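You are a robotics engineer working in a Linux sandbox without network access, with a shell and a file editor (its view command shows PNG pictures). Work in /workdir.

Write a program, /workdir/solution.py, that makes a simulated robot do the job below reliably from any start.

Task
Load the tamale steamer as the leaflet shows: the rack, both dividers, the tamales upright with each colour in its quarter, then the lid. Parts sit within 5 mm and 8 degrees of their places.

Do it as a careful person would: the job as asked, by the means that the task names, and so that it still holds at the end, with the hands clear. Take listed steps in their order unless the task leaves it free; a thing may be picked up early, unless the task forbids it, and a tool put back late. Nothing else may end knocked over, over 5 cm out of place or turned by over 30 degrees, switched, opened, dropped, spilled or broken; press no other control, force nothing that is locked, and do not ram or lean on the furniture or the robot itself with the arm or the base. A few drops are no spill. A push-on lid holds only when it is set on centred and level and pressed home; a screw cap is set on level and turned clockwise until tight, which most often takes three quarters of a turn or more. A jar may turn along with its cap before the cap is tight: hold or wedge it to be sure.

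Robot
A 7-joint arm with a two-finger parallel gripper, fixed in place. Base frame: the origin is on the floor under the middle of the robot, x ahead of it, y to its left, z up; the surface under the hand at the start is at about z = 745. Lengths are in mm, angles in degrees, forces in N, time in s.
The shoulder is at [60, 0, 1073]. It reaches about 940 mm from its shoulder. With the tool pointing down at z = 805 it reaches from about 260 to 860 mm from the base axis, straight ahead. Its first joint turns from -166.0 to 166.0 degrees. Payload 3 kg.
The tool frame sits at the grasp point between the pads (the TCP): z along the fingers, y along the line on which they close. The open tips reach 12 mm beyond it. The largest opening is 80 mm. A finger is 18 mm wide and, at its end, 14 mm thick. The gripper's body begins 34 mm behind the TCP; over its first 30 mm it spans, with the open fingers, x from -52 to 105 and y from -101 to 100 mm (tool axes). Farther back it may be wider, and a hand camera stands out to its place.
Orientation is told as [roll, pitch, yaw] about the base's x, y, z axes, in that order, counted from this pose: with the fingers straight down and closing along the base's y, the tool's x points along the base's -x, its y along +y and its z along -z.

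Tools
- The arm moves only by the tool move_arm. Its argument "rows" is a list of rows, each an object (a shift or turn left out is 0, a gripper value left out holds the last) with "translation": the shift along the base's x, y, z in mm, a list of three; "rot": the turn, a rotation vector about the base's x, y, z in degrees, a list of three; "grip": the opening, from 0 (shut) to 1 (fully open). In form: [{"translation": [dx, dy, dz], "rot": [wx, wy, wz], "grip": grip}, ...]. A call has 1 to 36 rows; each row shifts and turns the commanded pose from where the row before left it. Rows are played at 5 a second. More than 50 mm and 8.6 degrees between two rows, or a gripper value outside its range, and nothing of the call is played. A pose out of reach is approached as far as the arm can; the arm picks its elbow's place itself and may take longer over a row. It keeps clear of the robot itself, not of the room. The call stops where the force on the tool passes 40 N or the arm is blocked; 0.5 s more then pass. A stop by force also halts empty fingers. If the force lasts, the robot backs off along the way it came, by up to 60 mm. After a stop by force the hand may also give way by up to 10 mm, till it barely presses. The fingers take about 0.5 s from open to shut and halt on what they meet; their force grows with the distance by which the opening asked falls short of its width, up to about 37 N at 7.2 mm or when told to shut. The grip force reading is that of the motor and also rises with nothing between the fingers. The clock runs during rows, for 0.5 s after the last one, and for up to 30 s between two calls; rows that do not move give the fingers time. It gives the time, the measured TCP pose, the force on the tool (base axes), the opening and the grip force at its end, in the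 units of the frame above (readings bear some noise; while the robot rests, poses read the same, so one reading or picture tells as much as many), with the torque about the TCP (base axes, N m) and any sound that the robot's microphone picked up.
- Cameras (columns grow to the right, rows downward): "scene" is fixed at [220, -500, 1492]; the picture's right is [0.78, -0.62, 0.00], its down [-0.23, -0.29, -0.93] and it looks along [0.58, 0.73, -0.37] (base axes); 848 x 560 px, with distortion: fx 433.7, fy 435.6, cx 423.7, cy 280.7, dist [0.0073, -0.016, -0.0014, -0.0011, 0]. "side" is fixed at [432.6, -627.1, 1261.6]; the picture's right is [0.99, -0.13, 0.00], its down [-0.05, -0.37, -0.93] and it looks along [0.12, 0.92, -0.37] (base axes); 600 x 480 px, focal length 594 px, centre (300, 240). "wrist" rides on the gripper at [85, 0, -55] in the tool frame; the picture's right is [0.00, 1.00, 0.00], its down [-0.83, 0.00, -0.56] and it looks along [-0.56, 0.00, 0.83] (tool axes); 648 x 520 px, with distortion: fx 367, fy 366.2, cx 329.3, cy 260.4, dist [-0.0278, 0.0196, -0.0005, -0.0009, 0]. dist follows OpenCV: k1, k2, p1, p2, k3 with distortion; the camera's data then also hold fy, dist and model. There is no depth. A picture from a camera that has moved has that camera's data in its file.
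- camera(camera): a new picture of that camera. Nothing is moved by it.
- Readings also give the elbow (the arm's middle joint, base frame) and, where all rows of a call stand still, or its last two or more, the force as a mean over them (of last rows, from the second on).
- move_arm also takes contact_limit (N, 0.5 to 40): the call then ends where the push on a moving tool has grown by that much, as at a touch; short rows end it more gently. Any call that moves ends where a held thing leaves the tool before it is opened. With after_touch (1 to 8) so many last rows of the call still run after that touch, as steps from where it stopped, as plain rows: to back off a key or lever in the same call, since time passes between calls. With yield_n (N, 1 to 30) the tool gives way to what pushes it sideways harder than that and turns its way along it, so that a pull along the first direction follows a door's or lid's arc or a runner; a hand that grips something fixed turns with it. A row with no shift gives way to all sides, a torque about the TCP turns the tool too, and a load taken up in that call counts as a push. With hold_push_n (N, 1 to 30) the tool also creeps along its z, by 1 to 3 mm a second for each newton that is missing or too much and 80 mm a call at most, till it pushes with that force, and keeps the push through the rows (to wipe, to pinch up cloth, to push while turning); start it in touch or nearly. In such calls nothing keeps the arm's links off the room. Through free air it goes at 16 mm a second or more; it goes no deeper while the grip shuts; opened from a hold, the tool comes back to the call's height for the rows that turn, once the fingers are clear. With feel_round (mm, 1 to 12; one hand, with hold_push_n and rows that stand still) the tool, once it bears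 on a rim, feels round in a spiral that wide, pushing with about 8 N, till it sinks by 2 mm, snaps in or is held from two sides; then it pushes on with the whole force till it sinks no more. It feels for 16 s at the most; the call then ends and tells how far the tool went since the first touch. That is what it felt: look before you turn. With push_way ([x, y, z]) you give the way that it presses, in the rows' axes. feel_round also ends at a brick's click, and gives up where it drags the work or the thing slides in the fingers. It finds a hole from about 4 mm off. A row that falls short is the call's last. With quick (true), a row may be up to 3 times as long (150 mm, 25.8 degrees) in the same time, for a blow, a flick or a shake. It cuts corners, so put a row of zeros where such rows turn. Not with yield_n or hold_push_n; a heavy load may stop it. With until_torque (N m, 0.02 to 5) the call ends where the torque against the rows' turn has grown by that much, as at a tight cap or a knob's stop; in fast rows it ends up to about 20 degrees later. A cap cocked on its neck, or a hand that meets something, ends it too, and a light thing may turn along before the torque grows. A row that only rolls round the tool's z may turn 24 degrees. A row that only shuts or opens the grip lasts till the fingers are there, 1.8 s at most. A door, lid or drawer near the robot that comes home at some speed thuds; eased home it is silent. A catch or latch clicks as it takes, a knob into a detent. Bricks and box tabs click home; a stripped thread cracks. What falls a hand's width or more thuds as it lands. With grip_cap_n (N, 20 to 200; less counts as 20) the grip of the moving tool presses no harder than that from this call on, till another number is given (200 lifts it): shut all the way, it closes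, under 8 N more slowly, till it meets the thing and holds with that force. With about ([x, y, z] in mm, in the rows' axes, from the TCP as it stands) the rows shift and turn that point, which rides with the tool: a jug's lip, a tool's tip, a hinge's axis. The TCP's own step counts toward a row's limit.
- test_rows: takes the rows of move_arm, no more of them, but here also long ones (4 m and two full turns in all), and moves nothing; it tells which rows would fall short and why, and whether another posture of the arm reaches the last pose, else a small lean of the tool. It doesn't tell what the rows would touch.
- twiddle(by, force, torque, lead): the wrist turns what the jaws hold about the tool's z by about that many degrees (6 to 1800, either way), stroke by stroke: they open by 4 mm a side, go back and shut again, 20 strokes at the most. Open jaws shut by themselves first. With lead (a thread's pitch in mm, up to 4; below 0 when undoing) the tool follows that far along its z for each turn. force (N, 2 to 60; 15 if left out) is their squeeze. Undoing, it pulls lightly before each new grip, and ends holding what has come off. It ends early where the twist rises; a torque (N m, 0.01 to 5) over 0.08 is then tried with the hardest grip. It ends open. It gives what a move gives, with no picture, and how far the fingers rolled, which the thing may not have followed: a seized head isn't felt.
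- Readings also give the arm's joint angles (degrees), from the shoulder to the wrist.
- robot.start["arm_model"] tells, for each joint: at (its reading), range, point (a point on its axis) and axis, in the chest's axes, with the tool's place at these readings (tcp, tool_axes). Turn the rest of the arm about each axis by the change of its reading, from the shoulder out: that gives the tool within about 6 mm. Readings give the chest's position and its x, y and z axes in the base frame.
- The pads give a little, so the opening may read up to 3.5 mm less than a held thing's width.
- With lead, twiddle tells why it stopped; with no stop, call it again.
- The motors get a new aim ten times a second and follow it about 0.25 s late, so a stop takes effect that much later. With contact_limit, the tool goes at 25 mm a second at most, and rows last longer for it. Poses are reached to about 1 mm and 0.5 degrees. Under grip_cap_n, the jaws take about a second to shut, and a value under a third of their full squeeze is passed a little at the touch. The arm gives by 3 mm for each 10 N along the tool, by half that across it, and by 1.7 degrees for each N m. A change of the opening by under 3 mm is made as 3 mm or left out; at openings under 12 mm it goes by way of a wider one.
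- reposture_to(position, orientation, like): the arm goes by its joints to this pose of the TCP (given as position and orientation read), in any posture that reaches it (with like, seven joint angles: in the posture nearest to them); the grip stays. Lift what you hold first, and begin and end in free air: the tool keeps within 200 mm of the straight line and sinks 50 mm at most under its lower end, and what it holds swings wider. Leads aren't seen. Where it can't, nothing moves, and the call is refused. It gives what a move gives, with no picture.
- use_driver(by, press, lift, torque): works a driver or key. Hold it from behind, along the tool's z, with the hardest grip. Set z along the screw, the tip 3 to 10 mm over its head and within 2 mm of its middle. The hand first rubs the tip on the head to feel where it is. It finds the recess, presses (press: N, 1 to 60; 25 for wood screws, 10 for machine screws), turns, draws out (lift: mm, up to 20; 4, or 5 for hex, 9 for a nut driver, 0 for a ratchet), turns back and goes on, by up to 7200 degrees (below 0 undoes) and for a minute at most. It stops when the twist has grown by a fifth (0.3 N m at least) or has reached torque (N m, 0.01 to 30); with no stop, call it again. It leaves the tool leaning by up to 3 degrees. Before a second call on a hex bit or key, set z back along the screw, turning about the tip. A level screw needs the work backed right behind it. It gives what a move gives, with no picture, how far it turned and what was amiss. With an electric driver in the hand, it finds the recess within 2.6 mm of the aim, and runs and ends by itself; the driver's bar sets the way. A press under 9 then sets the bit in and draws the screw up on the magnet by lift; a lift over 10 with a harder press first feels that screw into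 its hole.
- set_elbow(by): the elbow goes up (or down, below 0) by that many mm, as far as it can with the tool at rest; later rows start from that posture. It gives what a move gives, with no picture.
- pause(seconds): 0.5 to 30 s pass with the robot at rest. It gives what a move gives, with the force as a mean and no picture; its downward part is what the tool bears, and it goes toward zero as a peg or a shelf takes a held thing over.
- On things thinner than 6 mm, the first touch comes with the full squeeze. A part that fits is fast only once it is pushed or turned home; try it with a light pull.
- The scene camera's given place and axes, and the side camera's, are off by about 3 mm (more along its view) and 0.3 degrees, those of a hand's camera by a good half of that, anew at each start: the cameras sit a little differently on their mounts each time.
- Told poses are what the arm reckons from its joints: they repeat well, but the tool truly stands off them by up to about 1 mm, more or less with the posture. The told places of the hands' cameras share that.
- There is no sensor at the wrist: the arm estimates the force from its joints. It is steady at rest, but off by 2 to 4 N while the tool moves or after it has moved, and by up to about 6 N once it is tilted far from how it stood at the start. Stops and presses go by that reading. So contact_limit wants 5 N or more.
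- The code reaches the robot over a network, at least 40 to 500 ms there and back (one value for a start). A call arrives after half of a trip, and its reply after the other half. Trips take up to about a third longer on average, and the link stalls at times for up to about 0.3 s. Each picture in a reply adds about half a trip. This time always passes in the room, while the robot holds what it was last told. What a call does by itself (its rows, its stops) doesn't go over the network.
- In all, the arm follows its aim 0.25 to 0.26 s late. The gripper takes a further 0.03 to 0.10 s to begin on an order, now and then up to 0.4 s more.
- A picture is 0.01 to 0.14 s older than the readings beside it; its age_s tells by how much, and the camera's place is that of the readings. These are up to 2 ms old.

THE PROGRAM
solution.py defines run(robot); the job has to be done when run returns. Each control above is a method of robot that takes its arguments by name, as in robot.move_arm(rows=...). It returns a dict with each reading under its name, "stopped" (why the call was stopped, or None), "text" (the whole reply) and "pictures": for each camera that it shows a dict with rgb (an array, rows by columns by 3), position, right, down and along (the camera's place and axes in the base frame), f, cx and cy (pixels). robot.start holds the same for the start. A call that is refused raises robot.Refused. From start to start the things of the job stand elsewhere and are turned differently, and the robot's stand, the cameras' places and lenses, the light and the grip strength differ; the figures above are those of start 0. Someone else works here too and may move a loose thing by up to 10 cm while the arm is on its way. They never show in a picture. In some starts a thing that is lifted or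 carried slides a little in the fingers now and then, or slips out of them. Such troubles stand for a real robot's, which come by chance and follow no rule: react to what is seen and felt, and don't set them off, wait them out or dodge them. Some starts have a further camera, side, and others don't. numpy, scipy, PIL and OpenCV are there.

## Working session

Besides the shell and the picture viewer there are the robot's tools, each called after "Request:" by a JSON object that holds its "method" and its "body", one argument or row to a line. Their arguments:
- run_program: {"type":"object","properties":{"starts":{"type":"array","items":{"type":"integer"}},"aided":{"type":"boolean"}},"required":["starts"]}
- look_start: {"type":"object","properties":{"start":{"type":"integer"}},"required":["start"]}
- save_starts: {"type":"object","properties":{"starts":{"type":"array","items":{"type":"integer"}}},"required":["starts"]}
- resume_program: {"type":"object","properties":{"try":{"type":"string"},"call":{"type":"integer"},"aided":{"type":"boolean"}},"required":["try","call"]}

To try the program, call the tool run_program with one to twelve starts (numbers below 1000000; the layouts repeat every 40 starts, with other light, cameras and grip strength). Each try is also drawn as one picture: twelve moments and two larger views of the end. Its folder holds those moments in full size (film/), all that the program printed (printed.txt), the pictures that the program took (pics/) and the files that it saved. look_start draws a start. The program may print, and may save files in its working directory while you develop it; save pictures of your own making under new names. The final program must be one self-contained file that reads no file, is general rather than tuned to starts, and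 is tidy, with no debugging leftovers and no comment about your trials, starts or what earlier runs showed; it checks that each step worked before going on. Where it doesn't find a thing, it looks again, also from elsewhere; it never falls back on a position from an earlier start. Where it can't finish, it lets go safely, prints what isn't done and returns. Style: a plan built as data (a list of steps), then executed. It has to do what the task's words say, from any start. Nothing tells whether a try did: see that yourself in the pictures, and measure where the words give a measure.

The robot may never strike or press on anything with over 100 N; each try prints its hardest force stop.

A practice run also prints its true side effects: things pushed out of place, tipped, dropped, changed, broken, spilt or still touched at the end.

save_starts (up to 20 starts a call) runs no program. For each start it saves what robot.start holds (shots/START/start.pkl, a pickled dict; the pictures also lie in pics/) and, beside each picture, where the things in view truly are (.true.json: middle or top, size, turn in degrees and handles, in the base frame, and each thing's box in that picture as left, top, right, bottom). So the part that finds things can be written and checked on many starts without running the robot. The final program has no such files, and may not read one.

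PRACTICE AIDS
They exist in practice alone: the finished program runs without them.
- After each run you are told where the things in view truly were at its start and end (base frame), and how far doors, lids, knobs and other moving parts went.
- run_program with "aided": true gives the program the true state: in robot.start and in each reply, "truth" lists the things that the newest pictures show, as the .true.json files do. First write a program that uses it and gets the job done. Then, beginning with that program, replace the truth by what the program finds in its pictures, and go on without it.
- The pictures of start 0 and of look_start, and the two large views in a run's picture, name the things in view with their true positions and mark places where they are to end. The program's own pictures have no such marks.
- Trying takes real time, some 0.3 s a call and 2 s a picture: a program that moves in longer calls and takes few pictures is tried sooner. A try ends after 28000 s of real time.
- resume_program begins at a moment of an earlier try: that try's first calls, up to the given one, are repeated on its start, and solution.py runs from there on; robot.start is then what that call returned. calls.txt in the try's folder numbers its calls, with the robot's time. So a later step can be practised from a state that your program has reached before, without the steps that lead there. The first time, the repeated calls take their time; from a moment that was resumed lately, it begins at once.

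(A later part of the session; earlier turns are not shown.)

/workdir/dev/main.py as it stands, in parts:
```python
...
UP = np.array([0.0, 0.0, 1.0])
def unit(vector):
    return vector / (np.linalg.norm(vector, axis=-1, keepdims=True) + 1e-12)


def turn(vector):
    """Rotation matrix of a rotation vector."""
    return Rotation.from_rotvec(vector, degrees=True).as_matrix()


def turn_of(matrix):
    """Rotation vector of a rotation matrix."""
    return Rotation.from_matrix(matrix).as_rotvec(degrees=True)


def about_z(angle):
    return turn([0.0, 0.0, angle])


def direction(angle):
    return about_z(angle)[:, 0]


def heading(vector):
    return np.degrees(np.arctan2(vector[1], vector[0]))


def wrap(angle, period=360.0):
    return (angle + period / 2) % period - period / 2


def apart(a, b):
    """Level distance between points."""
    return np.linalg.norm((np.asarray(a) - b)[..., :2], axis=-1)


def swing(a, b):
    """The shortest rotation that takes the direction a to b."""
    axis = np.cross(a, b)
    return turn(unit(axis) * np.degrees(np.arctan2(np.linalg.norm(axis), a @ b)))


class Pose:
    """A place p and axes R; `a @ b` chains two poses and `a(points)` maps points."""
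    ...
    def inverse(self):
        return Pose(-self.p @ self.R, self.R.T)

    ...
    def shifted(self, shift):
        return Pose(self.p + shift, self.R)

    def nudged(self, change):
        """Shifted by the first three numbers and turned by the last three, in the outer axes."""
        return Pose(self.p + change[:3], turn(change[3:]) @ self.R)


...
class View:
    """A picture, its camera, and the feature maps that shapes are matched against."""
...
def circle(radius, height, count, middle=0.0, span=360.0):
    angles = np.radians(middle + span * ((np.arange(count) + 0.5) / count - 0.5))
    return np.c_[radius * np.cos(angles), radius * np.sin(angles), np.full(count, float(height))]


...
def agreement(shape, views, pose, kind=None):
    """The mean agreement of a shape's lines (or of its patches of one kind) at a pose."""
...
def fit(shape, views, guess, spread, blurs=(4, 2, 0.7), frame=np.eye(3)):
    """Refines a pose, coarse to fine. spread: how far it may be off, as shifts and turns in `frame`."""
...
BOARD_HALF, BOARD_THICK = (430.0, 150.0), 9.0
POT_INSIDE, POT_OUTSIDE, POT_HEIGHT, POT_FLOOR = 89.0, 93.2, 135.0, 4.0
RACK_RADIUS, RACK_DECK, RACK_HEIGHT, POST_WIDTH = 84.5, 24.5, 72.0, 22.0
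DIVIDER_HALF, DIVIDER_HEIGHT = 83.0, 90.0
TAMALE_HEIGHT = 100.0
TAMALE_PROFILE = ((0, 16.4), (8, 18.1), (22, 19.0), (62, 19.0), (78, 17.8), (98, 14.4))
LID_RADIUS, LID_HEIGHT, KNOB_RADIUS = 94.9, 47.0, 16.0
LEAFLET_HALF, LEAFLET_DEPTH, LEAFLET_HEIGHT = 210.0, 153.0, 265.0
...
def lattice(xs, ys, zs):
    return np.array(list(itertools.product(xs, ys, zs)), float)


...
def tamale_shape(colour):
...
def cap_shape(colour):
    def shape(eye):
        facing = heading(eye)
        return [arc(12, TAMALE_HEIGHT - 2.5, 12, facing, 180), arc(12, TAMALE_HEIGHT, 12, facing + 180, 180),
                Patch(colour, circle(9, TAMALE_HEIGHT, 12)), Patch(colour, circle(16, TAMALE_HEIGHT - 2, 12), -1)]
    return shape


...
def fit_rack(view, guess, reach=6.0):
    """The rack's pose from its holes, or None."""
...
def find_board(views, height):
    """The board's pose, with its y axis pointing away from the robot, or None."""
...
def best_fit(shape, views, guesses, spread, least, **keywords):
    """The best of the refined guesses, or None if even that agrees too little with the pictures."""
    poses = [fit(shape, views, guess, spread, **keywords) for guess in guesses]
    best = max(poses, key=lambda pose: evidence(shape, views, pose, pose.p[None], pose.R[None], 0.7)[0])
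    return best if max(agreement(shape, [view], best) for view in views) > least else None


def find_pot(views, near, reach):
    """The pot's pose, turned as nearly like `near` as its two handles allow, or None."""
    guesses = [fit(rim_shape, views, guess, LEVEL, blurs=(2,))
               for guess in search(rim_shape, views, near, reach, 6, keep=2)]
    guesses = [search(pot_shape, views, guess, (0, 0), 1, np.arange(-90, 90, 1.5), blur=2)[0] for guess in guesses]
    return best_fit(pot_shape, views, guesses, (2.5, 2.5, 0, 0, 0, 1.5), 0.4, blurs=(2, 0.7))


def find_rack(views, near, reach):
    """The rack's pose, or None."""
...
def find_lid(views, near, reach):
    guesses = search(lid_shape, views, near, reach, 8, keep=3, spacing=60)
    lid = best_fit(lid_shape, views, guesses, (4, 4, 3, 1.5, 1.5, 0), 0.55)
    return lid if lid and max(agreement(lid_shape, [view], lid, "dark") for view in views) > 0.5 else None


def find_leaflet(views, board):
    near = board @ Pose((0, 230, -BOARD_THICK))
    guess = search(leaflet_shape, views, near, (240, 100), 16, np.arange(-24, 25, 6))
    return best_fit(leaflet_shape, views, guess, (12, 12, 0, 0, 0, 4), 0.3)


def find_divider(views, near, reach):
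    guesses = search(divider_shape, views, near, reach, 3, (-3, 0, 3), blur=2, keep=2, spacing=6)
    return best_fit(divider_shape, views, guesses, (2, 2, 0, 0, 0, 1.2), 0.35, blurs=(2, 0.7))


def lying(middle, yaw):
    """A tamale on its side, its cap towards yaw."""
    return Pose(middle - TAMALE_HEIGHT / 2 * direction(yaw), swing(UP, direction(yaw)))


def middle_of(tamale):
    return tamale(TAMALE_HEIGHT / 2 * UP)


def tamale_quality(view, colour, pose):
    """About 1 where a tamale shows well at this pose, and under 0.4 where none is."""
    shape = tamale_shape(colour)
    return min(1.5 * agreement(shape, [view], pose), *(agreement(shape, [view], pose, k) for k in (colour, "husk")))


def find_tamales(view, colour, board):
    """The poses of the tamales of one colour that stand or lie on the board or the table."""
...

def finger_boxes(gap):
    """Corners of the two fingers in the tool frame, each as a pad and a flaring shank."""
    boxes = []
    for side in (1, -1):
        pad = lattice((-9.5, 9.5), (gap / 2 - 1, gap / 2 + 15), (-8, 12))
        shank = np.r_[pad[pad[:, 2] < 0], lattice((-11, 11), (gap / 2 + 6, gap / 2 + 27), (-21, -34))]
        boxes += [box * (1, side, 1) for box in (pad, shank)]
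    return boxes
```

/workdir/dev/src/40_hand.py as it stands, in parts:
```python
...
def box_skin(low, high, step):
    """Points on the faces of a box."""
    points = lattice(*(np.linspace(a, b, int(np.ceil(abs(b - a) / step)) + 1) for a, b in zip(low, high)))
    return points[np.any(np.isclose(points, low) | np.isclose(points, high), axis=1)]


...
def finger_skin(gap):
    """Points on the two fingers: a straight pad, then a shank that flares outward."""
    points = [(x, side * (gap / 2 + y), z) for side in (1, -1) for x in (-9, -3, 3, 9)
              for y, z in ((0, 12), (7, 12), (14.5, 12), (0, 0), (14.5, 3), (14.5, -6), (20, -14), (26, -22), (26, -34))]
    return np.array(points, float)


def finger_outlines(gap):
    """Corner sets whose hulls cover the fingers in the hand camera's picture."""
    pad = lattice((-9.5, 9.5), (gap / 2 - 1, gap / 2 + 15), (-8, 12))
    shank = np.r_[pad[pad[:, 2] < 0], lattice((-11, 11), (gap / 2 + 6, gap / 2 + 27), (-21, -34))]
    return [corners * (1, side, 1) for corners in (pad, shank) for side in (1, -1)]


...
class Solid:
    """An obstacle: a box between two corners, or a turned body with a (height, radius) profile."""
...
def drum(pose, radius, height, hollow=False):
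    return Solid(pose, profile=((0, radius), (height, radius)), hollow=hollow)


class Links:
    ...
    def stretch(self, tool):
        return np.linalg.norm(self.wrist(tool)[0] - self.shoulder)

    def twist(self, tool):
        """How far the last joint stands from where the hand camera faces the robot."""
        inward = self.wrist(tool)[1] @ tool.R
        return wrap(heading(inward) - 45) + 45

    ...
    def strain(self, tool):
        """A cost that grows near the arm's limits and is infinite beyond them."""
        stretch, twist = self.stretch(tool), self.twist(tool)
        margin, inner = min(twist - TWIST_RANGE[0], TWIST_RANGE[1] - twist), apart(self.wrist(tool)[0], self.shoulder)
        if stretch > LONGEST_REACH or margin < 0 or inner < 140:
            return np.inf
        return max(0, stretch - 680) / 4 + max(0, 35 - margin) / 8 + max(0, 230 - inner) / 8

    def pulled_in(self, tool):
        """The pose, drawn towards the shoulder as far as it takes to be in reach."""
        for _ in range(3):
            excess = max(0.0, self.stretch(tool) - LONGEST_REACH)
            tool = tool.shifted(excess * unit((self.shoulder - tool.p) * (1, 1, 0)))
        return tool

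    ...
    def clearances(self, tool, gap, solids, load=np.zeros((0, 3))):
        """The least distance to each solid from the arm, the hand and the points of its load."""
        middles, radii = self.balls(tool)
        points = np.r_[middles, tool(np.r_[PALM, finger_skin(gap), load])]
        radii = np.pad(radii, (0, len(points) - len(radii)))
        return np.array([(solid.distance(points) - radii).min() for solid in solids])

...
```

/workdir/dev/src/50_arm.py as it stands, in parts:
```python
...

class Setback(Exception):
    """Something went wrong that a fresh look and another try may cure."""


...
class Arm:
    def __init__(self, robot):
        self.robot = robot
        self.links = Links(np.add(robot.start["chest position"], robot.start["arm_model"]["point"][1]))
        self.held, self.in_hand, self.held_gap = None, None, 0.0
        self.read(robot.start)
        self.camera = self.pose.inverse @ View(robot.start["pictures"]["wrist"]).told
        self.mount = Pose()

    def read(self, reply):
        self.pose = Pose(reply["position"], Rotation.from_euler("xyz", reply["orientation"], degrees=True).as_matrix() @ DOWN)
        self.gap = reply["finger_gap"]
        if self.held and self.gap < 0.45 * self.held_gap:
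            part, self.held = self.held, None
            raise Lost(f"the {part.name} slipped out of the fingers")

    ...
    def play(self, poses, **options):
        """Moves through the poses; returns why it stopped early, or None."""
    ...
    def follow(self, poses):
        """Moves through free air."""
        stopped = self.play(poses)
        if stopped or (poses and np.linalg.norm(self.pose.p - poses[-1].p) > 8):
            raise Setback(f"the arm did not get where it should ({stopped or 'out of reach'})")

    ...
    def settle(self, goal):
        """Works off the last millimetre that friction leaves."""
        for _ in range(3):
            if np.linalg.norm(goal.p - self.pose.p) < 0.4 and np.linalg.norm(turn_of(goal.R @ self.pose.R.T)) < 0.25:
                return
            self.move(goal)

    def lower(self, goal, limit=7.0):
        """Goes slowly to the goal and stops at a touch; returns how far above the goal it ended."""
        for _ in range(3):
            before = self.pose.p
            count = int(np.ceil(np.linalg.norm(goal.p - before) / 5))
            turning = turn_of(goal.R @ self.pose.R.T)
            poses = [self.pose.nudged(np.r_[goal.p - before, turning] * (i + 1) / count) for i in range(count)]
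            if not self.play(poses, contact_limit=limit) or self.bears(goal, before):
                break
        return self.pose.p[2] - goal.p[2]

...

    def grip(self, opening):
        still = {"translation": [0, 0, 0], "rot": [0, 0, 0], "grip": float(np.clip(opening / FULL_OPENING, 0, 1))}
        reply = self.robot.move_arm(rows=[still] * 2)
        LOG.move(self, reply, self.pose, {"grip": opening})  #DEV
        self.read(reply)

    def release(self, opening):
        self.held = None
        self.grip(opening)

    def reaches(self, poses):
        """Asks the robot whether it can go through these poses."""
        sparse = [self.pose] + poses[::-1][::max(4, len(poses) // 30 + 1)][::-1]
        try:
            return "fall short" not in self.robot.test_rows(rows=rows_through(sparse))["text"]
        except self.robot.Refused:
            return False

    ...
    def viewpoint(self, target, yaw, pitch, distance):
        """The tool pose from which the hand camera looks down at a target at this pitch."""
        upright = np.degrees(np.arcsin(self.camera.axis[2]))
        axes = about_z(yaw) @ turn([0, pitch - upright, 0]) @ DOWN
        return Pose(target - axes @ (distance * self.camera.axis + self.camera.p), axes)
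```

View /tmp/a.png

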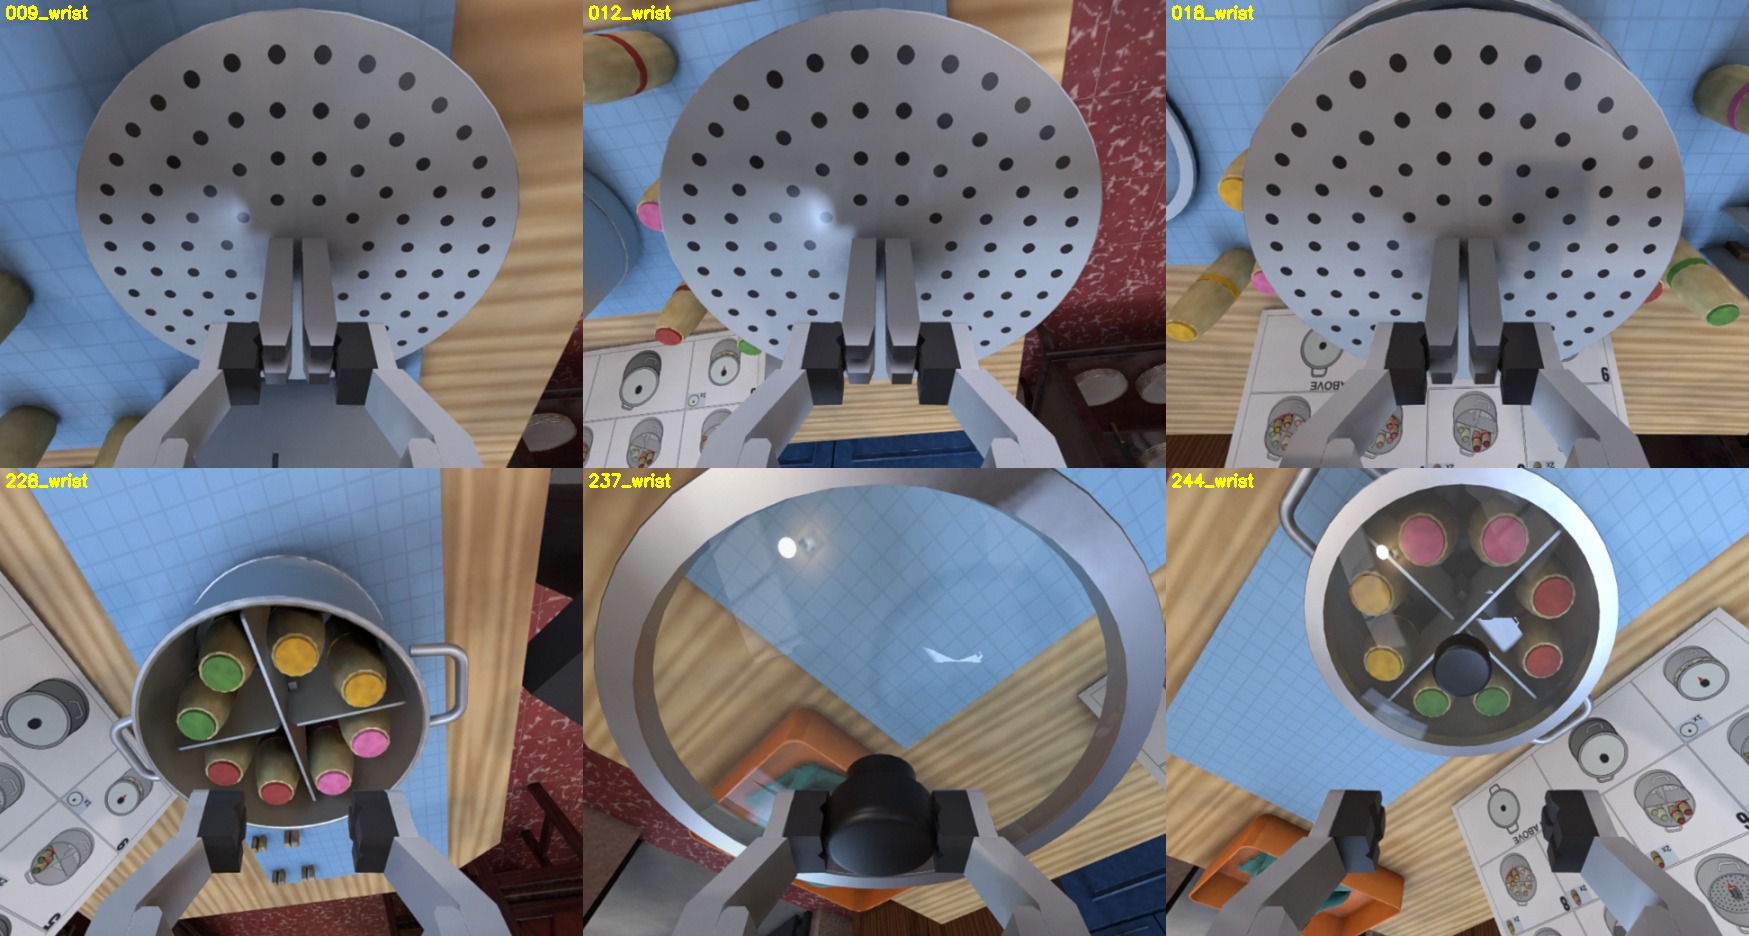

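```bash
cd /workdir && python3 - <<'E'
f='/workdir/dev/src/50_arm.py'; s=open(f).read()
a=s.index('    def lower('); b=s.index('    def grip(')
s=s[:a]+'''    def creep(self, goal):
        """Goes slowly to the goal and stops at a touch; tells whether it touched."""
        change = np.r_[goal.p - self.pose.p, turn_of(goal.R @ self.pose.R.T)]
        count = int(np.linalg.norm(change) / 5) + 1
        return bool(self.play([self.pose.nudged(change * (i + 1) / count) for i in range(count)], contact_limit=TOUCH))

    def lower(self, goal, beyond=0.0, slack=2.0):
        """Lowers the tool to the goal, or till it touches from `slack` above to `beyond` under it."""
        touched = np.inf
        for _ in range(4):
            if not self.creep(goal.shifted(-beyond * UP)) or self.pose.p[2] < goal.p[2] + slack:
                return
            again, touched = abs(self.pose.p[2] - touched) < 4, self.pose.p[2]
            self.move(self.pose.shifted(8 * UP))
            if again:
                break
        raise Setback(f"something is in the way, {touched - goal.p[2]:.0f} mm above the goal")

'''+s[b:]
s=s.replace('''class Setback(Exception):''','''TOUCH = 7.0  # N


class Setback(Exception):''')
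open(f,'w').write(s)
E
cat > dev/src/45_things.py <<'E'
# ---------------------------------------------------------------- the loose parts

@dataclass
class Grip:
    """A tool pose in the part's frame, and what taking the part like this is good for."""
    tool: Pose
    cost: float = 0.0
    use: str = "load"  # or "stand" or "lay", to set a tamale down for a better grip


def grip_at(place, spin, slant=0.0, roll=0.0):
    return Pose(place, about_z(spin) @ turn([roll, 0, 0]) @ turn([0, slant, 0]) @ DOWN)


class Part:
    """`pose` is None while it is not known; `seat` is the part's place in the pot's frame."""

    def __init__(self, name):
        self.name, self.pose, self.seat, self.loaded = name, None, None, False


class Rack(Part):
    widths, opening = (18, 24), 42
    skin = np.r_[circle(RACK_RADIUS, 0, 24), circle(RACK_RADIUS, RACK_DECK, 24), circle(15, RACK_HEIGHT, 4)]

    def solids(self):
        return [drum(self.pose, RACK_RADIUS, RACK_DECK), Solid(self.pose, (-11, -11, 0), (11, 11, RACK_HEIGHT))]

    def grips(self):
        yield [Grip(grip_at((RACK_HEIGHT + 3) * UP, spin)) for spin in range(0, 360, 90)]

    def refit(self, view, guess):
        pose = fit_rack(view, guess)
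        return pose and pose @ Pose(R=about_z(90 * round(wrap(guess.yaw - pose.yaw) / 90)))

    def refit_held(self, view, guess, tool):
        return self.refit(view, guess)

    def find(self, views, near, reach):
        return find_rack(views, near, reach)


class Divider(Part):
    widths, opening = (0.6, 4), 22
    skin = box_skin((-DIVIDER_HALF, -1, 0), (DIVIDER_HALF, 1, DIVIDER_HEIGHT), 15)

    def __init__(self, name, holder, offsets):
        super().__init__(name)
        self.holder, self.offsets = Pose(holder), offsets

    def solids(self):
        return [Solid(self.pose, (-DIVIDER_HALF, -1, 0), (DIVIDER_HALF, 1, DIVIDER_HEIGHT))]

    def grips(self):
        def grips(slants, rolls):
            return [Grip(grip_at((side * offset, 0, DIVIDER_HEIGHT - 9 + 0.45 * abs(slant)), spin, slant, roll),
                         offset / 10 + abs(slant) / 3 + 2 * abs(roll))
                    for side in (1, -1) for offset in self.offsets for spin in (0, 180) for slant in slants for roll in rolls]
        yield grips((0, 7, -7, 14, -14), (0,))
        yield grips((7, -7, 14, -14, 20, -20), (0, 1.5, -1.5, 3, -3))

    def refit(self, view, guess):
        return best_fit(divider_shape, [view], [guess], (2, 2, 0, 0, 0, 1), 0.3, blurs=(4, 2, 0.7))

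    def refit_held(self, view, guess, tool):
        return guess

    def find(self, views, near, reach):
        return find_divider(views, near, (18, 18))


class Tamale(Part):
    widths, opening = (23, 40), 52
    skin = np.concatenate([circle(radius, height, 16) for height, radius in TAMALE_PROFILE])

    def __init__(self, colour):
        super().__init__(colour + " tamale")
        self.colour, self.shape = colour, tamale_shape(colour)

    def solids(self):
        return [Solid(self.pose, profile=TAMALE_PROFILE)]

    def grips(self, pose=None):
        pose = pose or self.pose
        if pose.tilt < 45:
            spins = range(0, 360, 15)
            yield [Grip(grip_at(TAMALE_HEIGHT * UP, spin)) for spin in spins]
            yield [Grip(grip_at(80 * UP, spin, side * slant), slant / 10, "stand")
                   for spin in spins for slant in (0, 15, 25, 35, 45) for side in (1, -1)]
        else:
            upward = heading(pose.R[2])
            sides = ((upward, 1), (upward + 180, -1))
            yield [Grip(grip_at(78 * UP, spin, side * slant), slant / 10, "stand") for spin, side in sides for slant in (45, 55)]
            yield [Grip(grip_at(height * UP, spin, side * slant), abs(slant - 90) / 10 + abs(height - 50) / 10, "lay")
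                   for spin, side in sides for slant in range(60, 136, 15) for height in (22, 36, 50, 64, 78)]

    def refit(self, view, guess):
        if self.loaded:
            cap = cap_shape(self.colour)
            pose = best_fit(cap, [view], [guess], (3, 3, 0, 0, 0, 0), 0.35)
            return pose if pose and agreement(cap, [view], pose, self.colour) > 0.7 else None
        if guess.tilt < 45:
            ray = guess(TAMALE_HEIGHT * UP) - view.camera.p
            guesses, spread = [guess.shifted(ray * step / ray[2]) for step in (0, 9, -9)], (2.5, 2.5, 1.5, 0, 0, 0)
        else:
            guesses, spread = [guess], (3, 3, 2, 2, 2, 3)
        pose = best_fit(self.shape, [view], guesses, spread, 0.3)
        return Pose(pose.p, swing(UP, pose.axis)) if pose and tamale_quality(view, self.colour, pose) > 0.5 else None

    def refit_held(self, view, guess, tool):
        for scale in (1, 3):
            spread = (2 * scale, 0.6, 2 * scale, 0.6, 2.5 * scale, 0)
            pose = fit(self.shape, [view], guess, spread, (8, 4, 2, 0.7), tool.R)
            if tamale_quality(view, self.colour, pose) > 0.6:
                return pose
        return None


class Lid(Part):
    widths, opening = (24, 35), 52
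    skin = np.r_[circle(LID_RADIUS, 0, 24), circle(KNOB_RADIUS, LID_HEIGHT, 6)]

    def solids(self):
        return [Solid(self.pose, profile=((0, LID_RADIUS), (9, LID_RADIUS), (22, 20))), drum(self.pose, KNOB_RADIUS, LID_HEIGHT)]

    def grips(self):
        for slants in ((0,), (10, -10, 20, -20, 30)):
            yield [Grip(grip_at(43 * UP, spin, slant), abs(slant) / 5) for spin in range(0, 360, 15) for slant in slants]

    def refit(self, view, guess):
        return best_fit(lid_shape, [view], [guess], (3, 3, 2, 1, 1, 0), 0.5)

    def refit_held(self, view, guess, tool):
        return best_fit(lid_shape, [view], [guess], (1.5, 0.7, 2, 1, 2, 0), 0.3, blurs=(8, 4, 2, 0.7), frame=tool.R)

    def find(self, views, near, reach):
        return find_lid(views, near, reach)


E
cat > dev/src/60_job.py <<'E'
# ---------------------------------------------------------------- the job

TABLE_HEIGHT = 745.0
DECK = POT_FLOOR + RACK_DECK
HOVER = 75.0  # the last look is taken from this far above a grip
HEADROOM = 17.0  # between the pot's rim and whatever crosses the table
TRIES = 5


class Job:
    def __init__(self, robot):
        self.robot, self.arm = robot, Arm(robot)
        self.links = self.arm.links
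        self.board = self.pot = self.leaflet = None
        self.rack, self.lid = Rack("rack"), Lid("lid")
        self.dividers = {"lower": Divider("lower divider", (-335, 75, 0), (0, 22, 44, 60)),
                         "upper": Divider("upper divider", (-335, 125, 0), (20, 32, 44, 60))}
        self.tamales = [Tamale(colour) for colour in ("green", "red", "pink", "yellow") for _ in range(2)]
        self.parts = [self.rack, *self.dividers.values(), *self.tamales, self.lid]

    # ------------------------------------------------------------ room to move

    def furnishings(self):
        """The fixed obstacles: the table, the board, the dividers' pegs and the leaflet."""
        solids = [Solid(self.board, (-900, -300, -200), (900, 700, -BOARD_THICK)),
                  Solid(self.board, (-BOARD_HALF[0], -BOARD_HALF[1], -50), (*BOARD_HALF, 0))]
        solids += [Solid(self.board @ divider.holder, (x - 6, -10, 0), (x + 6, 10, 22))
                   for divider in self.dividers.values() for x in (-52, 52)]
        if self.leaflet:
            page = self.leaflet @ Pose(R=swing(UP, unit(np.array([0, LEAFLET_DEPTH, LEAFLET_HEIGHT]))))
            solids.append(Solid(page, (-LEAFLET_HALF, 0, -100), (LEAFLET_HALF, 200, np.hypot(LEAFLET_DEPTH, LEAFLET_HEIGHT))))
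        return solids

    def obstacles(self):
        """All that the hand and its load must keep clear of outside the pot."""
        solids = self.furnishings()
        if self.pot:
            solids += [drum(self.pot, POT_OUTSIDE, POT_HEIGHT + 2), Solid(self.pot, (-34, -126, 0), (34, 126, 117))]
        for part in self.parts:
            if part.pose and part is not self.arm.held and (part is self.lid or not part.loaded):
                solids += part.solids()
        return solids

    def crowding(self, tool, gap, solids, load=np.zeros((0, 3)), least=2.5):
        """A cost that grows as the hand comes near things and is infinite where it would touch them."""
        clear = self.links.clearances(tool, gap, solids, load)
        return np.inf if clear.min() < least else (np.maximum(14 - clear, 0) ** 2).sum() / 15

    def effort(self, tool):
        """The cost of a pose that the tool must also be able to rise from."""
        return (max(self.links.strain(tool), self.links.strain(tool.shifted(30 * UP)))
                + abs(self.links.twist(tool) - self.links.twist(self.arm.pose)) / 200)

    def route(self, goal):
        """Up, across above everything, and down to the goal."""
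        start, load, solids = self.arm.pose, self.arm.load, self.obstacles()
        underside = np.r_[PALM, finger_skin(self.arm.gap), load]
        samples = self.links.way(start, goal, 90, 24) + [start]
        height = self.board.p[2] + POT_HEIGHT + HEADROOM + max(-(underside @ pose.R[2]).min() for pose in samples)
        for extra in range(0, 151, 25):
            first, last = (self.links.pulled_in(pose.shifted(max(0, height + extra - pose.p[2]) * UP)) for pose in (start, goal))
            if all(self.links.clearances(pose, self.arm.gap, solids, load).min() > 12 for pose in self.links.way(first, last, 45, 16)):
                break
        stride = 32 if self.arm.held else 45
        return self.links.way(start, first, 24) + self.links.way(first, last, stride) + self.links.way(last, goal, 18)

    def travel(self, goal):
        self.arm.follow(self.route(goal))

    def best(self, options):
        """The cheapest (cost, tool pose, ...) option that the robot says it can reach, or None."""
        for option in sorted((o for o in options if np.isfinite(o[0])), key=lambda o: o[0])[:6]:
            if self.arm.reaches(self.route(option[1])):
                return option
        return None

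    # ------------------------------------------------------------ looking

    def look_at(self, target, distance, pitch=87.0, yaw=None, choice=(0, 180, 45, -45, 135, 90, -90)):
        """A picture of a place by the hand camera, from the nearest viewpoint that is free and in reach."""
        yaw = heading(target - self.links.shoulder) if yaw is None else yaw
        solids, options = self.obstacles(), []
        for (rank, extra), flatter in itertools.product(enumerate(choice), (0, 12, 24)):
            tool = self.arm.viewpoint(target, yaw + extra, pitch - flatter, distance)
            cost = self.links.strain(tool) + rank + flatter / 2
            options.append((cost + self.crowding(tool, FULL_OPENING, solids, self.arm.load, 15), tool))
        option = self.best(options)
        if not option:
            raise Setback("there is no free viewpoint")
        self.travel(option[1])
        if not self.arm.held and self.arm.gap < FULL_OPENING - 5:
            self.arm.grip(FULL_OPENING)
        return self.arm.view()

    def note_tamales(self, view):
        """Updates the places of the loose tamales that a picture shows."""
        for colour in ("green", "red", "pink", "yellow"):
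            loose = [t for t in self.tamales if t.colour == colour and not t.loaded and t is not self.arm.held]
            seen = find_tamales(view, colour, self.board, self.pot) if loose else []
            while loose and seen:
                distance, tamale, pose = min(((apart(middle_of(t.pose), middle_of(p)) if t.pose else 25, t, p)
                                              for t in loose for p in seen), key=lambda pair: pair[0])
                if distance > 140:
                    break
                tamale.pose = pose
                loose.remove(tamale)
                seen.remove(pose)

    def note_all(self, views):
        """Looks in the pictures for all that is not yet known."""
        self.pot = self.pot or find_pot(views, self.board, (380, 190))
        self.leaflet = self.leaflet or find_leaflet(views, self.board)
        for part in (self.rack, self.lid):
            part.pose = part.pose or part.find(views, self.board, (520, 240))
        for divider in self.dividers.values():
            divider.pose = divider.pose or divider.find(views, self.board @ divider.holder, None)
        for view in views if self.pot else []:
            self.note_tamales(view)

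    def missing(self):
        return [name for name, pose in [("pot", self.pot)] + [(p.name, p.pose) for p in self.parts] if not pose]

    def locate_board(self):
        """Finds the board in the first pictures, or else in pictures from above."""
        pictures = self.robot.start["pictures"]
        views = [View(pictures["scene"]), View(pictures["wrist"], [self.arm.pose(c) for c in finger_outlines(self.arm.gap)])]
        for azimuth in (0, 45, -45, None):
            self.board = find_board(views, TABLE_HEIGHT + BOARD_THICK)
            if self.board:
                return
            if azimuth is not None:
                self.arm.move(self.arm.viewpoint(550 * direction(azimuth) + TABLE_HEIGHT * UP, azimuth, 75, 470))
                views.append(self.arm.view())
        raise Setback("the board is not in sight")

    def survey(self):
        """Looks over the table, from more places as long as something is missing."""
        rounds = [[(-280, 10), (0, 10), (280, 10)], [(150, 130), (-150, 130), (-150, -130), (150, -130)],
                  [(420, -100), (420, 150), (0, 220), (-420, 150), (-420, -100)]]
        if self.board.inverse(self.arm.pose.p)[0] > 0:
            rounds[0].reverse()
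        for places in rounds:
            self.note_all([self.look_at(self.board((u, v, 0)), 460, yaw=self.board.yaw + 90) for u, v in places])
            LOG.world(self)  #DEV
            if not self.missing():
                return
        raise Setback("not in sight: " + ", ".join(self.missing()))

    def relocate(self, part):
        """Finds a part again that is not where it was, first near that place."""
        last, part.pose, part.loaded = part.pose, None, False
        if last:
            view = self.look_at(np.r_[last.p[:2], self.board.p[2]], 400)
            self.note_all([view])
        if not part.pose:
            self.survey()

    def calibrate(self):
        """Measures how the hand camera sits, from three sides of the rack."""
        views, racks = [], []
        for distance, pitch, extra in ((330, 87, 0), (250, 56, -50), (250, 56, 130)):
            deck = self.rack.pose(RACK_DECK * UP)
            view = self.look_at(deck, distance, pitch, heading(deck - self.links.shoulder) + extra, (0, 25, -25, 50))
            pose = self.rack.refit(view, self.rack.pose)
            if not pose:
                self.relocate(self.rack)
                raise Setback("the rack was not where it had been")
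            self.rack.pose = pose
            views.append(view)
            racks.append(pose)
        mount, misfit = calibrate(views, racks)
        LOG.say("mount", mount.p, turn_of(mount.R), misfit)  #DEV
        if misfit > 1.5:
            raise Setback("the views of the rack disagree")
        self.arm.mount = mount

    def shift_pot(self, pose):
        """Takes a new pose for the pot, and for all that is in it."""
        for part in self.parts:
            if part.loaded and part.pose:
                part.pose = pose @ self.pot.inverse @ part.pose
        self.pot = pose

    def track_pot(self, view):
        """Refines the pot's place in a picture; tells whether it is still there."""
        pose = best_fit(pot_shape, [view], [self.pot], (2, 2, 0, 0, 0, 0), 0.3, blurs=(2, 0.7))
        LOG.pot(self, view, pose)  #DEV
        if pose and apart(pose.p, self.pot.p) < 4:
            self.shift_pot(pose)
            return True
        return False

    def measure_pot(self):
        """Takes the pot's place and turn from straight above; returns the picture."""
        for distance, reach in ((240, 12), (240, 120), (330, 160), (240, 12)):
            view = self.look_at(self.pot(POT_HEIGHT * UP), distance)
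            pose = find_pot([view], self.pot, (reach, reach))
            if pose:
                near = apart(pose.p, self.pot.p) < 20
                self.shift_pot(pose)
                LOG.pot(self, view, pose)  #DEV
                if near:
                    return view
        self.pot = None
        self.survey()
        raise Setback("the pot was not where it had been")

    # ------------------------------------------------------------ taking and setting down

    def grip_options(self, part, grips, pose):
        solids = self.pot_obstacles(part) + part.solids() if part.loaded else self.obstacles()
        options = []
        for grip in grips:
            tool = pose @ grip.tool
            cost = grip.cost + self.effort(tool)
            if np.isfinite(cost):
                cost += self.crowding(tool, part.opening, solids)
            options.append((cost, tool, grip))
        return options

    def choose_grip(self, part):
        for grips in part.grips():
            option = self.best(self.grip_options(part, grips, part.pose))
            if option:
                LOG.say("grip", part.name, option[2].use, option[0], option[2].tool.p, self.links.stretch(option[1]), self.links.twist(option[1]))  #DEV
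                return option[2]
        raise Setback(f"the {part.name} cannot be reached")

    def approach(self, part):
        """Hovers over a part till it is seen where it is expected; returns the grip to take."""
        for _ in range(TRIES):
            if not part.pose:
                self.survey()
            grip = self.choose_grip(part)
            self.travel(self.links.pulled_in((part.pose @ grip.tool).shifted(HOVER * UP)))
            if self.arm.gap < FULL_OPENING - 5:
                self.arm.grip(FULL_OPENING)
            view = self.arm.view()
            expected, pose = part.pose, part.refit(view, part.pose)
            LOG.part("hover", part, view, pose)  #DEV
            if not pose:
                self.relocate(part)
                continue
            self.note_tamales(view)
            part.pose = pose
            if apart(pose.p, expected.p) < 15 and np.isfinite(self.grip_options(part, [grip], pose)[0][0]):
                return grip
        raise Setback(f"the {part.name} was not found in its place")

    def take(self, part):
        """Picks a part up; returns what the grip is good for."""
        arm, grip = self.arm, self.approach(part)
        tool = part.pose @ grip.tool
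        arm.grip(part.opening)
        arm.move(tool.shifted(35 * UP), 14)
        arm.lower(tool)
        arm.settle(tool)
        arm.grip(0)
        if not part.widths[0] < arm.gap < part.widths[1]:
            arm.grip(part.opening)
            raise Setback(f"the fingers missed the {part.name}")
        arm.held, arm.held_gap, arm.in_hand = part, arm.gap, grip.tool.inverse
        part.loaded = False
        arm.move(arm.pose.shifted(30 * UP), 8)
        return grip.use

    def check_hold(self, view):
        """Measures how the held part sits in the fingers."""
        arm = self.arm
        pose = arm.held.refit_held(view, arm.pose @ arm.in_hand, arm.pose)
        LOG.part("held", arm.held, view, pose, arm)  #DEV
        if not pose:
            raise Setback(f"the {arm.held.name} is not seen in the fingers")
        arm.in_hand = arm.pose.inverse @ pose

    def let_go(self, opening, rise=45.0):
        arm = self.arm
        arm.held.pose = arm.pose @ arm.in_hand
        arm.release(opening)
        arm.move(self.links.pulled_in(arm.pose.shifted(rise * UP)), 8)

    def free_spots(self):
        """Places on the board with the most room round them."""
        spots = self.board(lattice(range(-375, 376, 25), range(-100, 101, 25), [0]))
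        room = np.min([solid.distance(spots + 15 * UP) for solid in self.obstacles()[2:]], axis=0)
        cost = -np.minimum(room, 110) + 0.15 * abs(apart(spots, self.links.shoulder) - 570) + 0.03 * apart(spots, self.arm.pose.p)
        chosen = []
        for index in np.argsort(cost):
            if room[index] > 35 and len(chosen) < 8 and all(apart(spots[index], other) > 60 for other in chosen):
                chosen.append(spots[index])
        return chosen

    def set_aside(self, tamale, use):
        """Stands the held tamale on a free spot, or lays it there so that it can be stood up next."""
        arm, solids, options = self.arm, self.obstacles(), []
        now = arm.pose @ arm.in_hand
        for (rank, spot), yaw in itertools.product(enumerate(self.free_spots()), range(0, 360, 20)):
            if use == "lay":
                pose, cost = lying(spot + 19 * UP, yaw), rank / 2
                cost += min(self.effort(pose @ g.tool) + self.crowding(pose @ g.tool, tamale.opening, solids)
                            for g in next(tamale.grips(pose)))
                pose.R = about_z(yaw - heading(now.axis)) @ swing(now.axis, unit(now.axis * (1, 1, 0))) @ now.R
            else:
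                pose, cost = Pose(spot, about_z(yaw)), rank / 2
            tool = pose @ arm.in_hand.inverse
            cost += self.effort(tool)
            if np.isfinite(cost):
                cost += self.crowding(tool.shifted(4 * UP), tamale.opening, solids, arm.load)
            options.append((cost, tool, pose))
        option = self.best(options)
        if not option:
            raise Setback("there is no free spot to set the tamale on")
        self.travel(option[1].shifted(30 * UP))
        self.check_hold(arm.view())
        tool = option[2] @ arm.in_hand.inverse
        arm.move(tool.shifted(20 * UP), 10)
        arm.settle(tool.shifted(20 * UP))
        arm.lower(tool, beyond=8, slack=8)
        self.let_go(tamale.opening + 8, 60)
        tamale.pose = Pose(option[2].p, swing(UP, option[2].axis))

    def fetch(self, part):
        """Gets a part into the hand in a grip that can load it."""
        for _ in range(4):
            use = self.take(part)
            if use == "load":
                return
            self.set_aside(part, use)
        raise Setback(f"the {part.name} could not be taken upright")

    # ------------------------------------------------------------ loading

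    def pot_obstacles(self, but=None):
        """All that the hand and its load must keep clear of when they work in the pot."""
        solids = self.furnishings()[6:] + [drum(self.pot, POT_INSIDE - 1, POT_HEIGHT, hollow=True)]
        return solids + [s for t in self.tamales if t.loaded and t is not but for s in t.solids()]

    def hover_over_pot(self, tool):
        """Carries the held part to just above the rim over a tool pose, and takes a picture."""
        lowest = tool(self.arm.load)[:, 2].min()
        self.travel(tool.shifted((self.pot.p[2] + POT_HEIGHT + HEADROOM - lowest) * UP))
        return self.arm.view()

    def seat_options(self, seats, gap, load=np.zeros((0, 3))):
        solids, options = self.pot_obstacles(), []
        for seat in seats:
            tool = self.pot @ seat @ self.arm.in_hand.inverse
            cost = self.effort(tool)
            options.append((cost + self.crowding(tool, gap, solids, load, -3) if np.isfinite(cost) else cost, tool, seat))
        return options

    def choose_seat(self, seats, gap, **keywords):
        option = self.best(self.seat_options(seats, gap, **keywords))
        if not option:
            raise Setback(f"the {self.arm.held.name} cannot be brought to its place")
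        return option

    def load_rack(self):
        arm, rack = self.arm, self.rack
        self.measure_pot()
        self.fetch(rack)
        _, tool, seat = self.choose_seat([Pose((POT_FLOOR + 24) * UP, about_z(yaw)) for yaw in range(0, 360, 90)], 30)
        view = self.hover_over_pot(tool)
        self.check_hold(view)
        LOG.pot(self, view, self.pot)  #DEV
        tool = self.pot @ seat @ arm.in_hand.inverse
        tool.p[2] += self.pot.p[2] + POT_HEIGHT + 2.5 - tool(PALM)[:, 2].min()
        arm.move(Pose(np.r_[tool.p[:2], arm.pose.p[2]], tool.R), 10)
        arm.settle(Pose(np.r_[tool.p[:2], arm.pose.p[2]], tool.R))
        arm.lower(tool, slack=4)
        arm.settle(tool)
        self.let_go(34)
        rack.pose, rack.loaded = self.pot @ Pose(POT_FLOOR * UP, seat.R), True
        self.check_rack()

    def check_rack(self):
        view = self.measure_pot()
        pose = self.rack.refit(view, self.rack.pose)
        LOG.part("check", self.rack, view, pose)  #DEV
        if not pose or pose.tilt > 3 or abs(self.pot.inverse(pose.p)[2] - POT_FLOOR) > 4:
            raise Setback("the rack does not stand on the pot's floor")
        self.rack.pose = pose

    def load_divider(self, which, yaw):
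        arm, divider = self.arm, self.dividers[which]
        self.fetch(divider)
        _, tool, seat = self.choose_seat([Pose(DECK * UP, about_z(yaw + extra)) for extra in (0, 180)], 12)
        view = self.hover_over_pot(tool)
        if not self.track_pot(view):
            raise Setback("the pot is not where it was")
        rack = self.rack.refit(view, self.rack.pose)
        LOG.part("slot", self.rack, view, rack)  #DEV
        self.rack.pose = rack or self.rack.pose
        ideal = self.pot @ seat
        askew = wrap(self.rack.pose.yaw - ideal.yaw, 90)
        slot = Pose(np.r_[self.rack.pose.p[:2], ideal.p[2]], about_z(askew - np.clip(askew, -1.5, 1.5)) @ ideal.R)
        centred = ideal @ Pose((ideal.inverse(slot.p)[0], 0, 0))
        tool = slot @ arm.in_hand.inverse
        above = tool.shifted((arm.pose.p[2] - tool.p[2]) * UP)
        arm.move(above, 10)
        for height in ((DIVIDER_HEIGHT + 6,) if which == "upper" else ()) + (RACK_HEIGHT - RACK_DECK + 6,):
            arm.lower(tool.shifted(height * UP))
            arm.settle(tool.shifted(height * UP))
        arm.lower(tool.shifted(10 * UP))
        tool = centred @ arm.in_hand.inverse
        arm.settle(tool.shifted(10 * UP))
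        arm.lower(tool, beyond=7, slack=5)
        self.let_go(16)
        divider.pose, divider.loaded = centred, True
        view = self.measure_pot()
        pose = divider.refit(view, centred)
        LOG.part("check", divider, view, pose)  #DEV
        self.rack.pose = self.rack.refit(view, self.rack.pose) or self.rack.pose
        LOG.part("check", self.rack, view, self.rack.pose)  #DEV

    def tamale_seat(self, place, spins):
        """The turn and the slight lean at which the fingers have most room beside the neighbours."""
        arm, solids, options = self.arm, self.pot_obstacles(), []
        leans = [np.zeros(3)] + [size * direction(way) for size in (1.3, 2.6) for way in range(0, 360, 45)]
        walls = [s for d in self.dividers.values() if d.loaded for s in d.solids()]
        fingers = finger_skin(TAMALE_RELEASE)
        for spin, lean in itertools.product(spins, leans):
            seat = Pose((*place, DECK), turn(lean) @ about_z(spin))
            tool = self.pot @ seat @ arm.in_hand.inverse
            hand, load = tool(fingers), tool(arm.load)
            room = min([s.distance(hand).min() for s in solids] + [s.distance(load).min() + 1 for s in solids + walls])
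            options.append((3 * (0.5 * np.linalg.norm(lean) - min(room, 4.5)), tool, seat, room))
        options = [(cost + self.effort(tool), tool, seat, room) for cost, tool, seat, room in sorted(options, key=lambda o: o[0])[:200]]
        option = self.best(options)
        if not option:
            raise Setback("the tamale cannot be brought to its place")
        LOG.say("seat", option[2].yaw, option[2].tilt, "room", option[3], "twist", self.links.twist(option[1]))  #DEV
        return option[1:3]

    def load_tamale(self, colour, place):
        arm = self.arm
        loose = [t for t in self.tamales if t.colour == colour and not t.loaded]
        if any(not t.pose for t in loose):
            self.survey()
        tamale = min(loose, key=lambda t: t.pose.tilt + apart(t.pose.p, self.links.shoulder) / 100)
        self.fetch(tamale)
        tool, seat = self.tamale_seat(place, range(0, 360, 6))
        view = self.hover_over_pot(tool)
        self.check_hold(view)
        if not self.track_pot(view):
            raise Setback("the pot is not where it was")
        tool, seat = self.tamale_seat(place, seat.yaw + np.arange(-9, 10, 3))
        above = tool.shifted((TAMALE_HEIGHT + 8) * UP)
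        arm.move(above, 10)
        arm.settle(above)
        arm.lower(tool.shifted(18 * UP))
        arm.settle(tool.shifted(18 * UP))
        arm.lower(tool, beyond=6, slack=6)
        self.let_go(TAMALE_RELEASE, 25)
        tamale.seat = Pose((*place, DECK))
        tamale.pose, tamale.loaded = self.pot @ tamale.seat, True
        arm.move(arm.pose.shifted(95 * UP))
        arm.grip(FULL_OPENING)
        view = arm.view()
        self.track_pot(view)
        for other in self.tamales:
            if other.loaded and apart(other.pose.p, tamale.pose.p) < 60:
                pose = other.refit(view, other.pose)
                LOG.part("check", other, view, pose)  #DEV
                other.pose = pose or other.pose

    def load_lid(self):
        arm, lid = self.arm, self.lid
        self.measure_pot()
        self.fetch(lid)
        _, tool, seat = self.choose_seat([Pose((POT_HEIGHT - 7.5) * UP, about_z(yaw)) for yaw in range(0, 360, 30)], 50)
        view = self.hover_over_pot(tool)
        self.check_hold(view)
        LOG.pot(self, view, self.pot)  #DEV
        tool = self.pot @ seat @ arm.in_hand.inverse
        arm.move(tool.shifted(14 * UP), 8)
        arm.settle(tool.shifted(14 * UP))
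        arm.lower(tool, beyond=6, slack=3)
        self.let_go(lid.opening)
        lid.pose, lid.loaded = self.pot @ seat, True
        view = self.look_at(lid.pose.p, 260)
        LOG.part("check", lid, view, lid.refit(view, lid.pose))  #DEV

    def regain(self):
        """After a setback: lifts the hand clear."""
        self.arm.move(self.links.pulled_in(self.arm.pose.shifted(40 * UP)), 10)


TAMALE_RELEASE = 35.0

# The leaflet's steps. Places are in the pot's frame: y runs to the far handle, x to the right.
PLAN = [
    ("find the board", Job.locate_board),
    ("find the parts", Job.survey),
    ("check the hand camera", Job.calibrate),
    ("put the rack in", Job.load_rack),
    ("put the lower divider in", Job.load_divider, "lower", 0),
    ("put the upper divider in", Job.load_divider, "upper", 90),
    ("stand the first green tamale in", Job.load_tamale, "green", (54, 23.5)),
    ("stand the second green tamale in", Job.load_tamale, "green", (23.5, 54)),
    ("stand the first red tamale in", Job.load_tamale, "red", (-23.5, 54)),
    ("stand the second red tamale in", Job.load_tamale, "red", (-54, 23.5)),
    ("stand the first pink tamale in", Job.load_tamale, "pink", (-54, -23.5)),
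    ("stand the second pink tamale in", Job.load_tamale, "pink", (-23.5, -54)),
    ("stand the first yellow tamale in", Job.load_tamale, "yellow", (23.5, -54)),
    ("stand the second yellow tamale in", Job.load_tamale, "yellow", (54, -23.5)),
    ("put the lid on", Job.load_lid),
]


def run(robot):
    job = Job(robot)
    LOG.job = job  #DEV
    for title, action, *arguments in PLAN:
        LOG.say("==", title)  #DEV
        for _ in range(3):
            try:
                action(job, *arguments)
                break
            except Setback as trouble:
                print(f"{title}: {trouble}")
                LOG.say("SETBACK", trouble)  #DEV
                if job.arm.held:
                    return
                job.regain()
        else:
            return
E
cat > dev/build.py <<'E'
import glob,sys
_src=''.join(open(f).read() for f in sorted(glob.glob('/workdir/dev/src/*.py')))
_dev=_src+'\nfrom devlog import LOG\n'
import os
if not os.path.exists('/workdir/dev/main.py') or open('/workdir/dev/main.py').read()!=_dev: open('/workdir/dev/main.py','w').write(_dev)
open('/workdir/dev/final.py','w').write(''.join(l for l in _src.splitlines(True) if not l.rstrip().endswith('#DEV')))
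E
cat > dev/devlog.py <<'E'
import numpy as np, pickle, json, time
np.set_printoptions(precision=1,suppress=True,linewidth=200)
class Log:
    def __init__(s): s.f=None; s.n=0; s.truth=None; s.pics=[]; s.job=None; s.t0=time.time(); s.seen={}
    def say(s,*a):
        if s.f is None: s.f=open('log.txt','a')
        s.f.write(f'[{s.n}] '+' '.join(f'{x:.2f}' if isinstance(x,(float,np.floating)) else str(x) for x in a)+'\n'); s.f.flush()
    def move(s,arm,r,goal,opt):
        import main as M
        R=M.Rotation.from_euler('xyz',r['orientation'],degrees=True).as_matrix()@M.DOWN
        s.say('  mv',np.array(r['position']),'err',np.array(r['position'])-goal.p,float(np.linalg.norm(M.turn_of(R@goal.R.T))),'F',np.array(r['force']),'gap',r['finger_gap'],opt or '',('STOP '+r['stopped'][:110]) if r['stopped'] else '', ('SOUND '+str(r.get('sound')) if 'sound' in r else ''), *[k for k in r if k not in KNOWN])
    def true(s,name,p):
        c=[t for t in (s.truth or []) if all(w in t['name'] for w in name.split())]
        return min(c,key=lambda t:np.linalg.norm(np.array(t['centre'])-p)) if c else None
    def cmp(s,name,pose):
        if pose is None: return 'NONE'
        h={'rack':36,'divider':45,'tamale':50,'lid':23.5,'pot':67.5}[name.split()[-1]]; c=pose((0,0,h)); t=s.true(name,c)
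        out=f'{c} yaw {pose.yaw:.1f} tilt {pose.tilt:.1f}'
        if t: out+=f" | true {c-t['centre']} dyaw {(pose.yaw-t['yaw']+45)%90-45:.1f} tilt {t['tilt']}"
        return out
    def keep(s,**k):
        if s.pics: s.pics[-1].setdefault('fits',[]).append(k); pickle.dump(s.pics,open('pics.pkl','wb'))
    def part(s,tag,part,view,pose,arm=None):
        import main as M
        x=''
        if pose is not None:
            if arm is not None:
                a=arm.pose.inverse@pose; x=f'slid {a((0,0,50))-arm.in_hand((0,0,50))} {M.turn_of(a.R@arm.in_hand.R.T)}'
            elif tag in('check','slot'): r=s.job.pot.inverse@pose; x=f'inpot {r.p} {M.wrap(r.yaw,90):.1f}'
            elif part.pose: x=f'moved {pose.p-part.pose.p}'
        s.say(tag,part.name,s.cmp(part.name,pose),x)
        g=(arm.pose@arm.in_hand) if arm else part.pose
        s.keep(tag=tag,name=part.name,pose=None if pose is None else (pose.p,pose.R),guess=None if g is None else (g.p,g.R))
    def pot(s,job,view,pose):
        import main as M
        s.say('pot',s.cmp('pot',pose),'' if pose is None else f'moved {pose.p-job.pot.p} q {M.agreement(M.pot_shape,[view],pose):.2f}')
        s.keep(tag='pot',name='pot',pose=None if pose is None else (pose.p,pose.R),guess=(job.pot.p,job.pot.R))
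    def world(s,job):
        s.truth=[t for L in s.seen.values() for t in L]
        s.say('world pot',s.cmp('pot',job.pot),'leaflet',job.leaflet and job.board.inverse(job.leaflet.p))
        for p in job.parts:
            if not p.loaded: s.say('world',p.name,s.cmp(p.name,p.pose))
KNOWN={'stopped','text','time_s','position','orientation','force','torque','finger_gap','gripper_force','joint angles','elbow','chest position','chest axes','pictures','truth'}
LOG=Log()
class Rec:
    def __init__(s,robot): s.r=robot; s.start=robot.start; s.Refused=robot.Refused
    def __getattr__(s,k):
        f=getattr(s.r,k)
        def g(**kw):
            r=f(**kw); LOG.n+=1
            if k=='camera':
                LOG.truth=r.get('truth'); LOG.seen[LOG.n]=LOG.truth or []; a=LOG.job.arm
                LOG.pics.append(dict(n=LOG.n,cam=kw['camera'],truth=LOG.truth,gap=a.gap,tool=(a.pose.p,a.pose.R),mount=(a.mount.p,a.mount.R),held=a.held and a.held.name,in_hand=a.held and (a.in_hand.p,a.in_hand.R)))
            if k=='test_rows' and 'fall short' in r['text']: LOG.say('  test',r['text'][:200])
            return r
        return g
E
cat > solution.py <<'E'
import sys; sys.path.insert(0,'/workdir/dev')
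import main, devlog, time
def run(robot):
    t=time.time(); c=time.process_time()
    try: main.run(devlog.Rec(robot))
    finally: devlog.LOG.say('end real',time.time()-t,'cpu',time.process_time()-c)
E
cp solution.py dev/wrapper.py; sed -i 's/finger_boxes/finger_outlines/' dev/dbg.py; python3 dev/build.py && python3 -c "
import sys; sys.path.insert(0,'dev'); import main"
```

```text
(no output)
```

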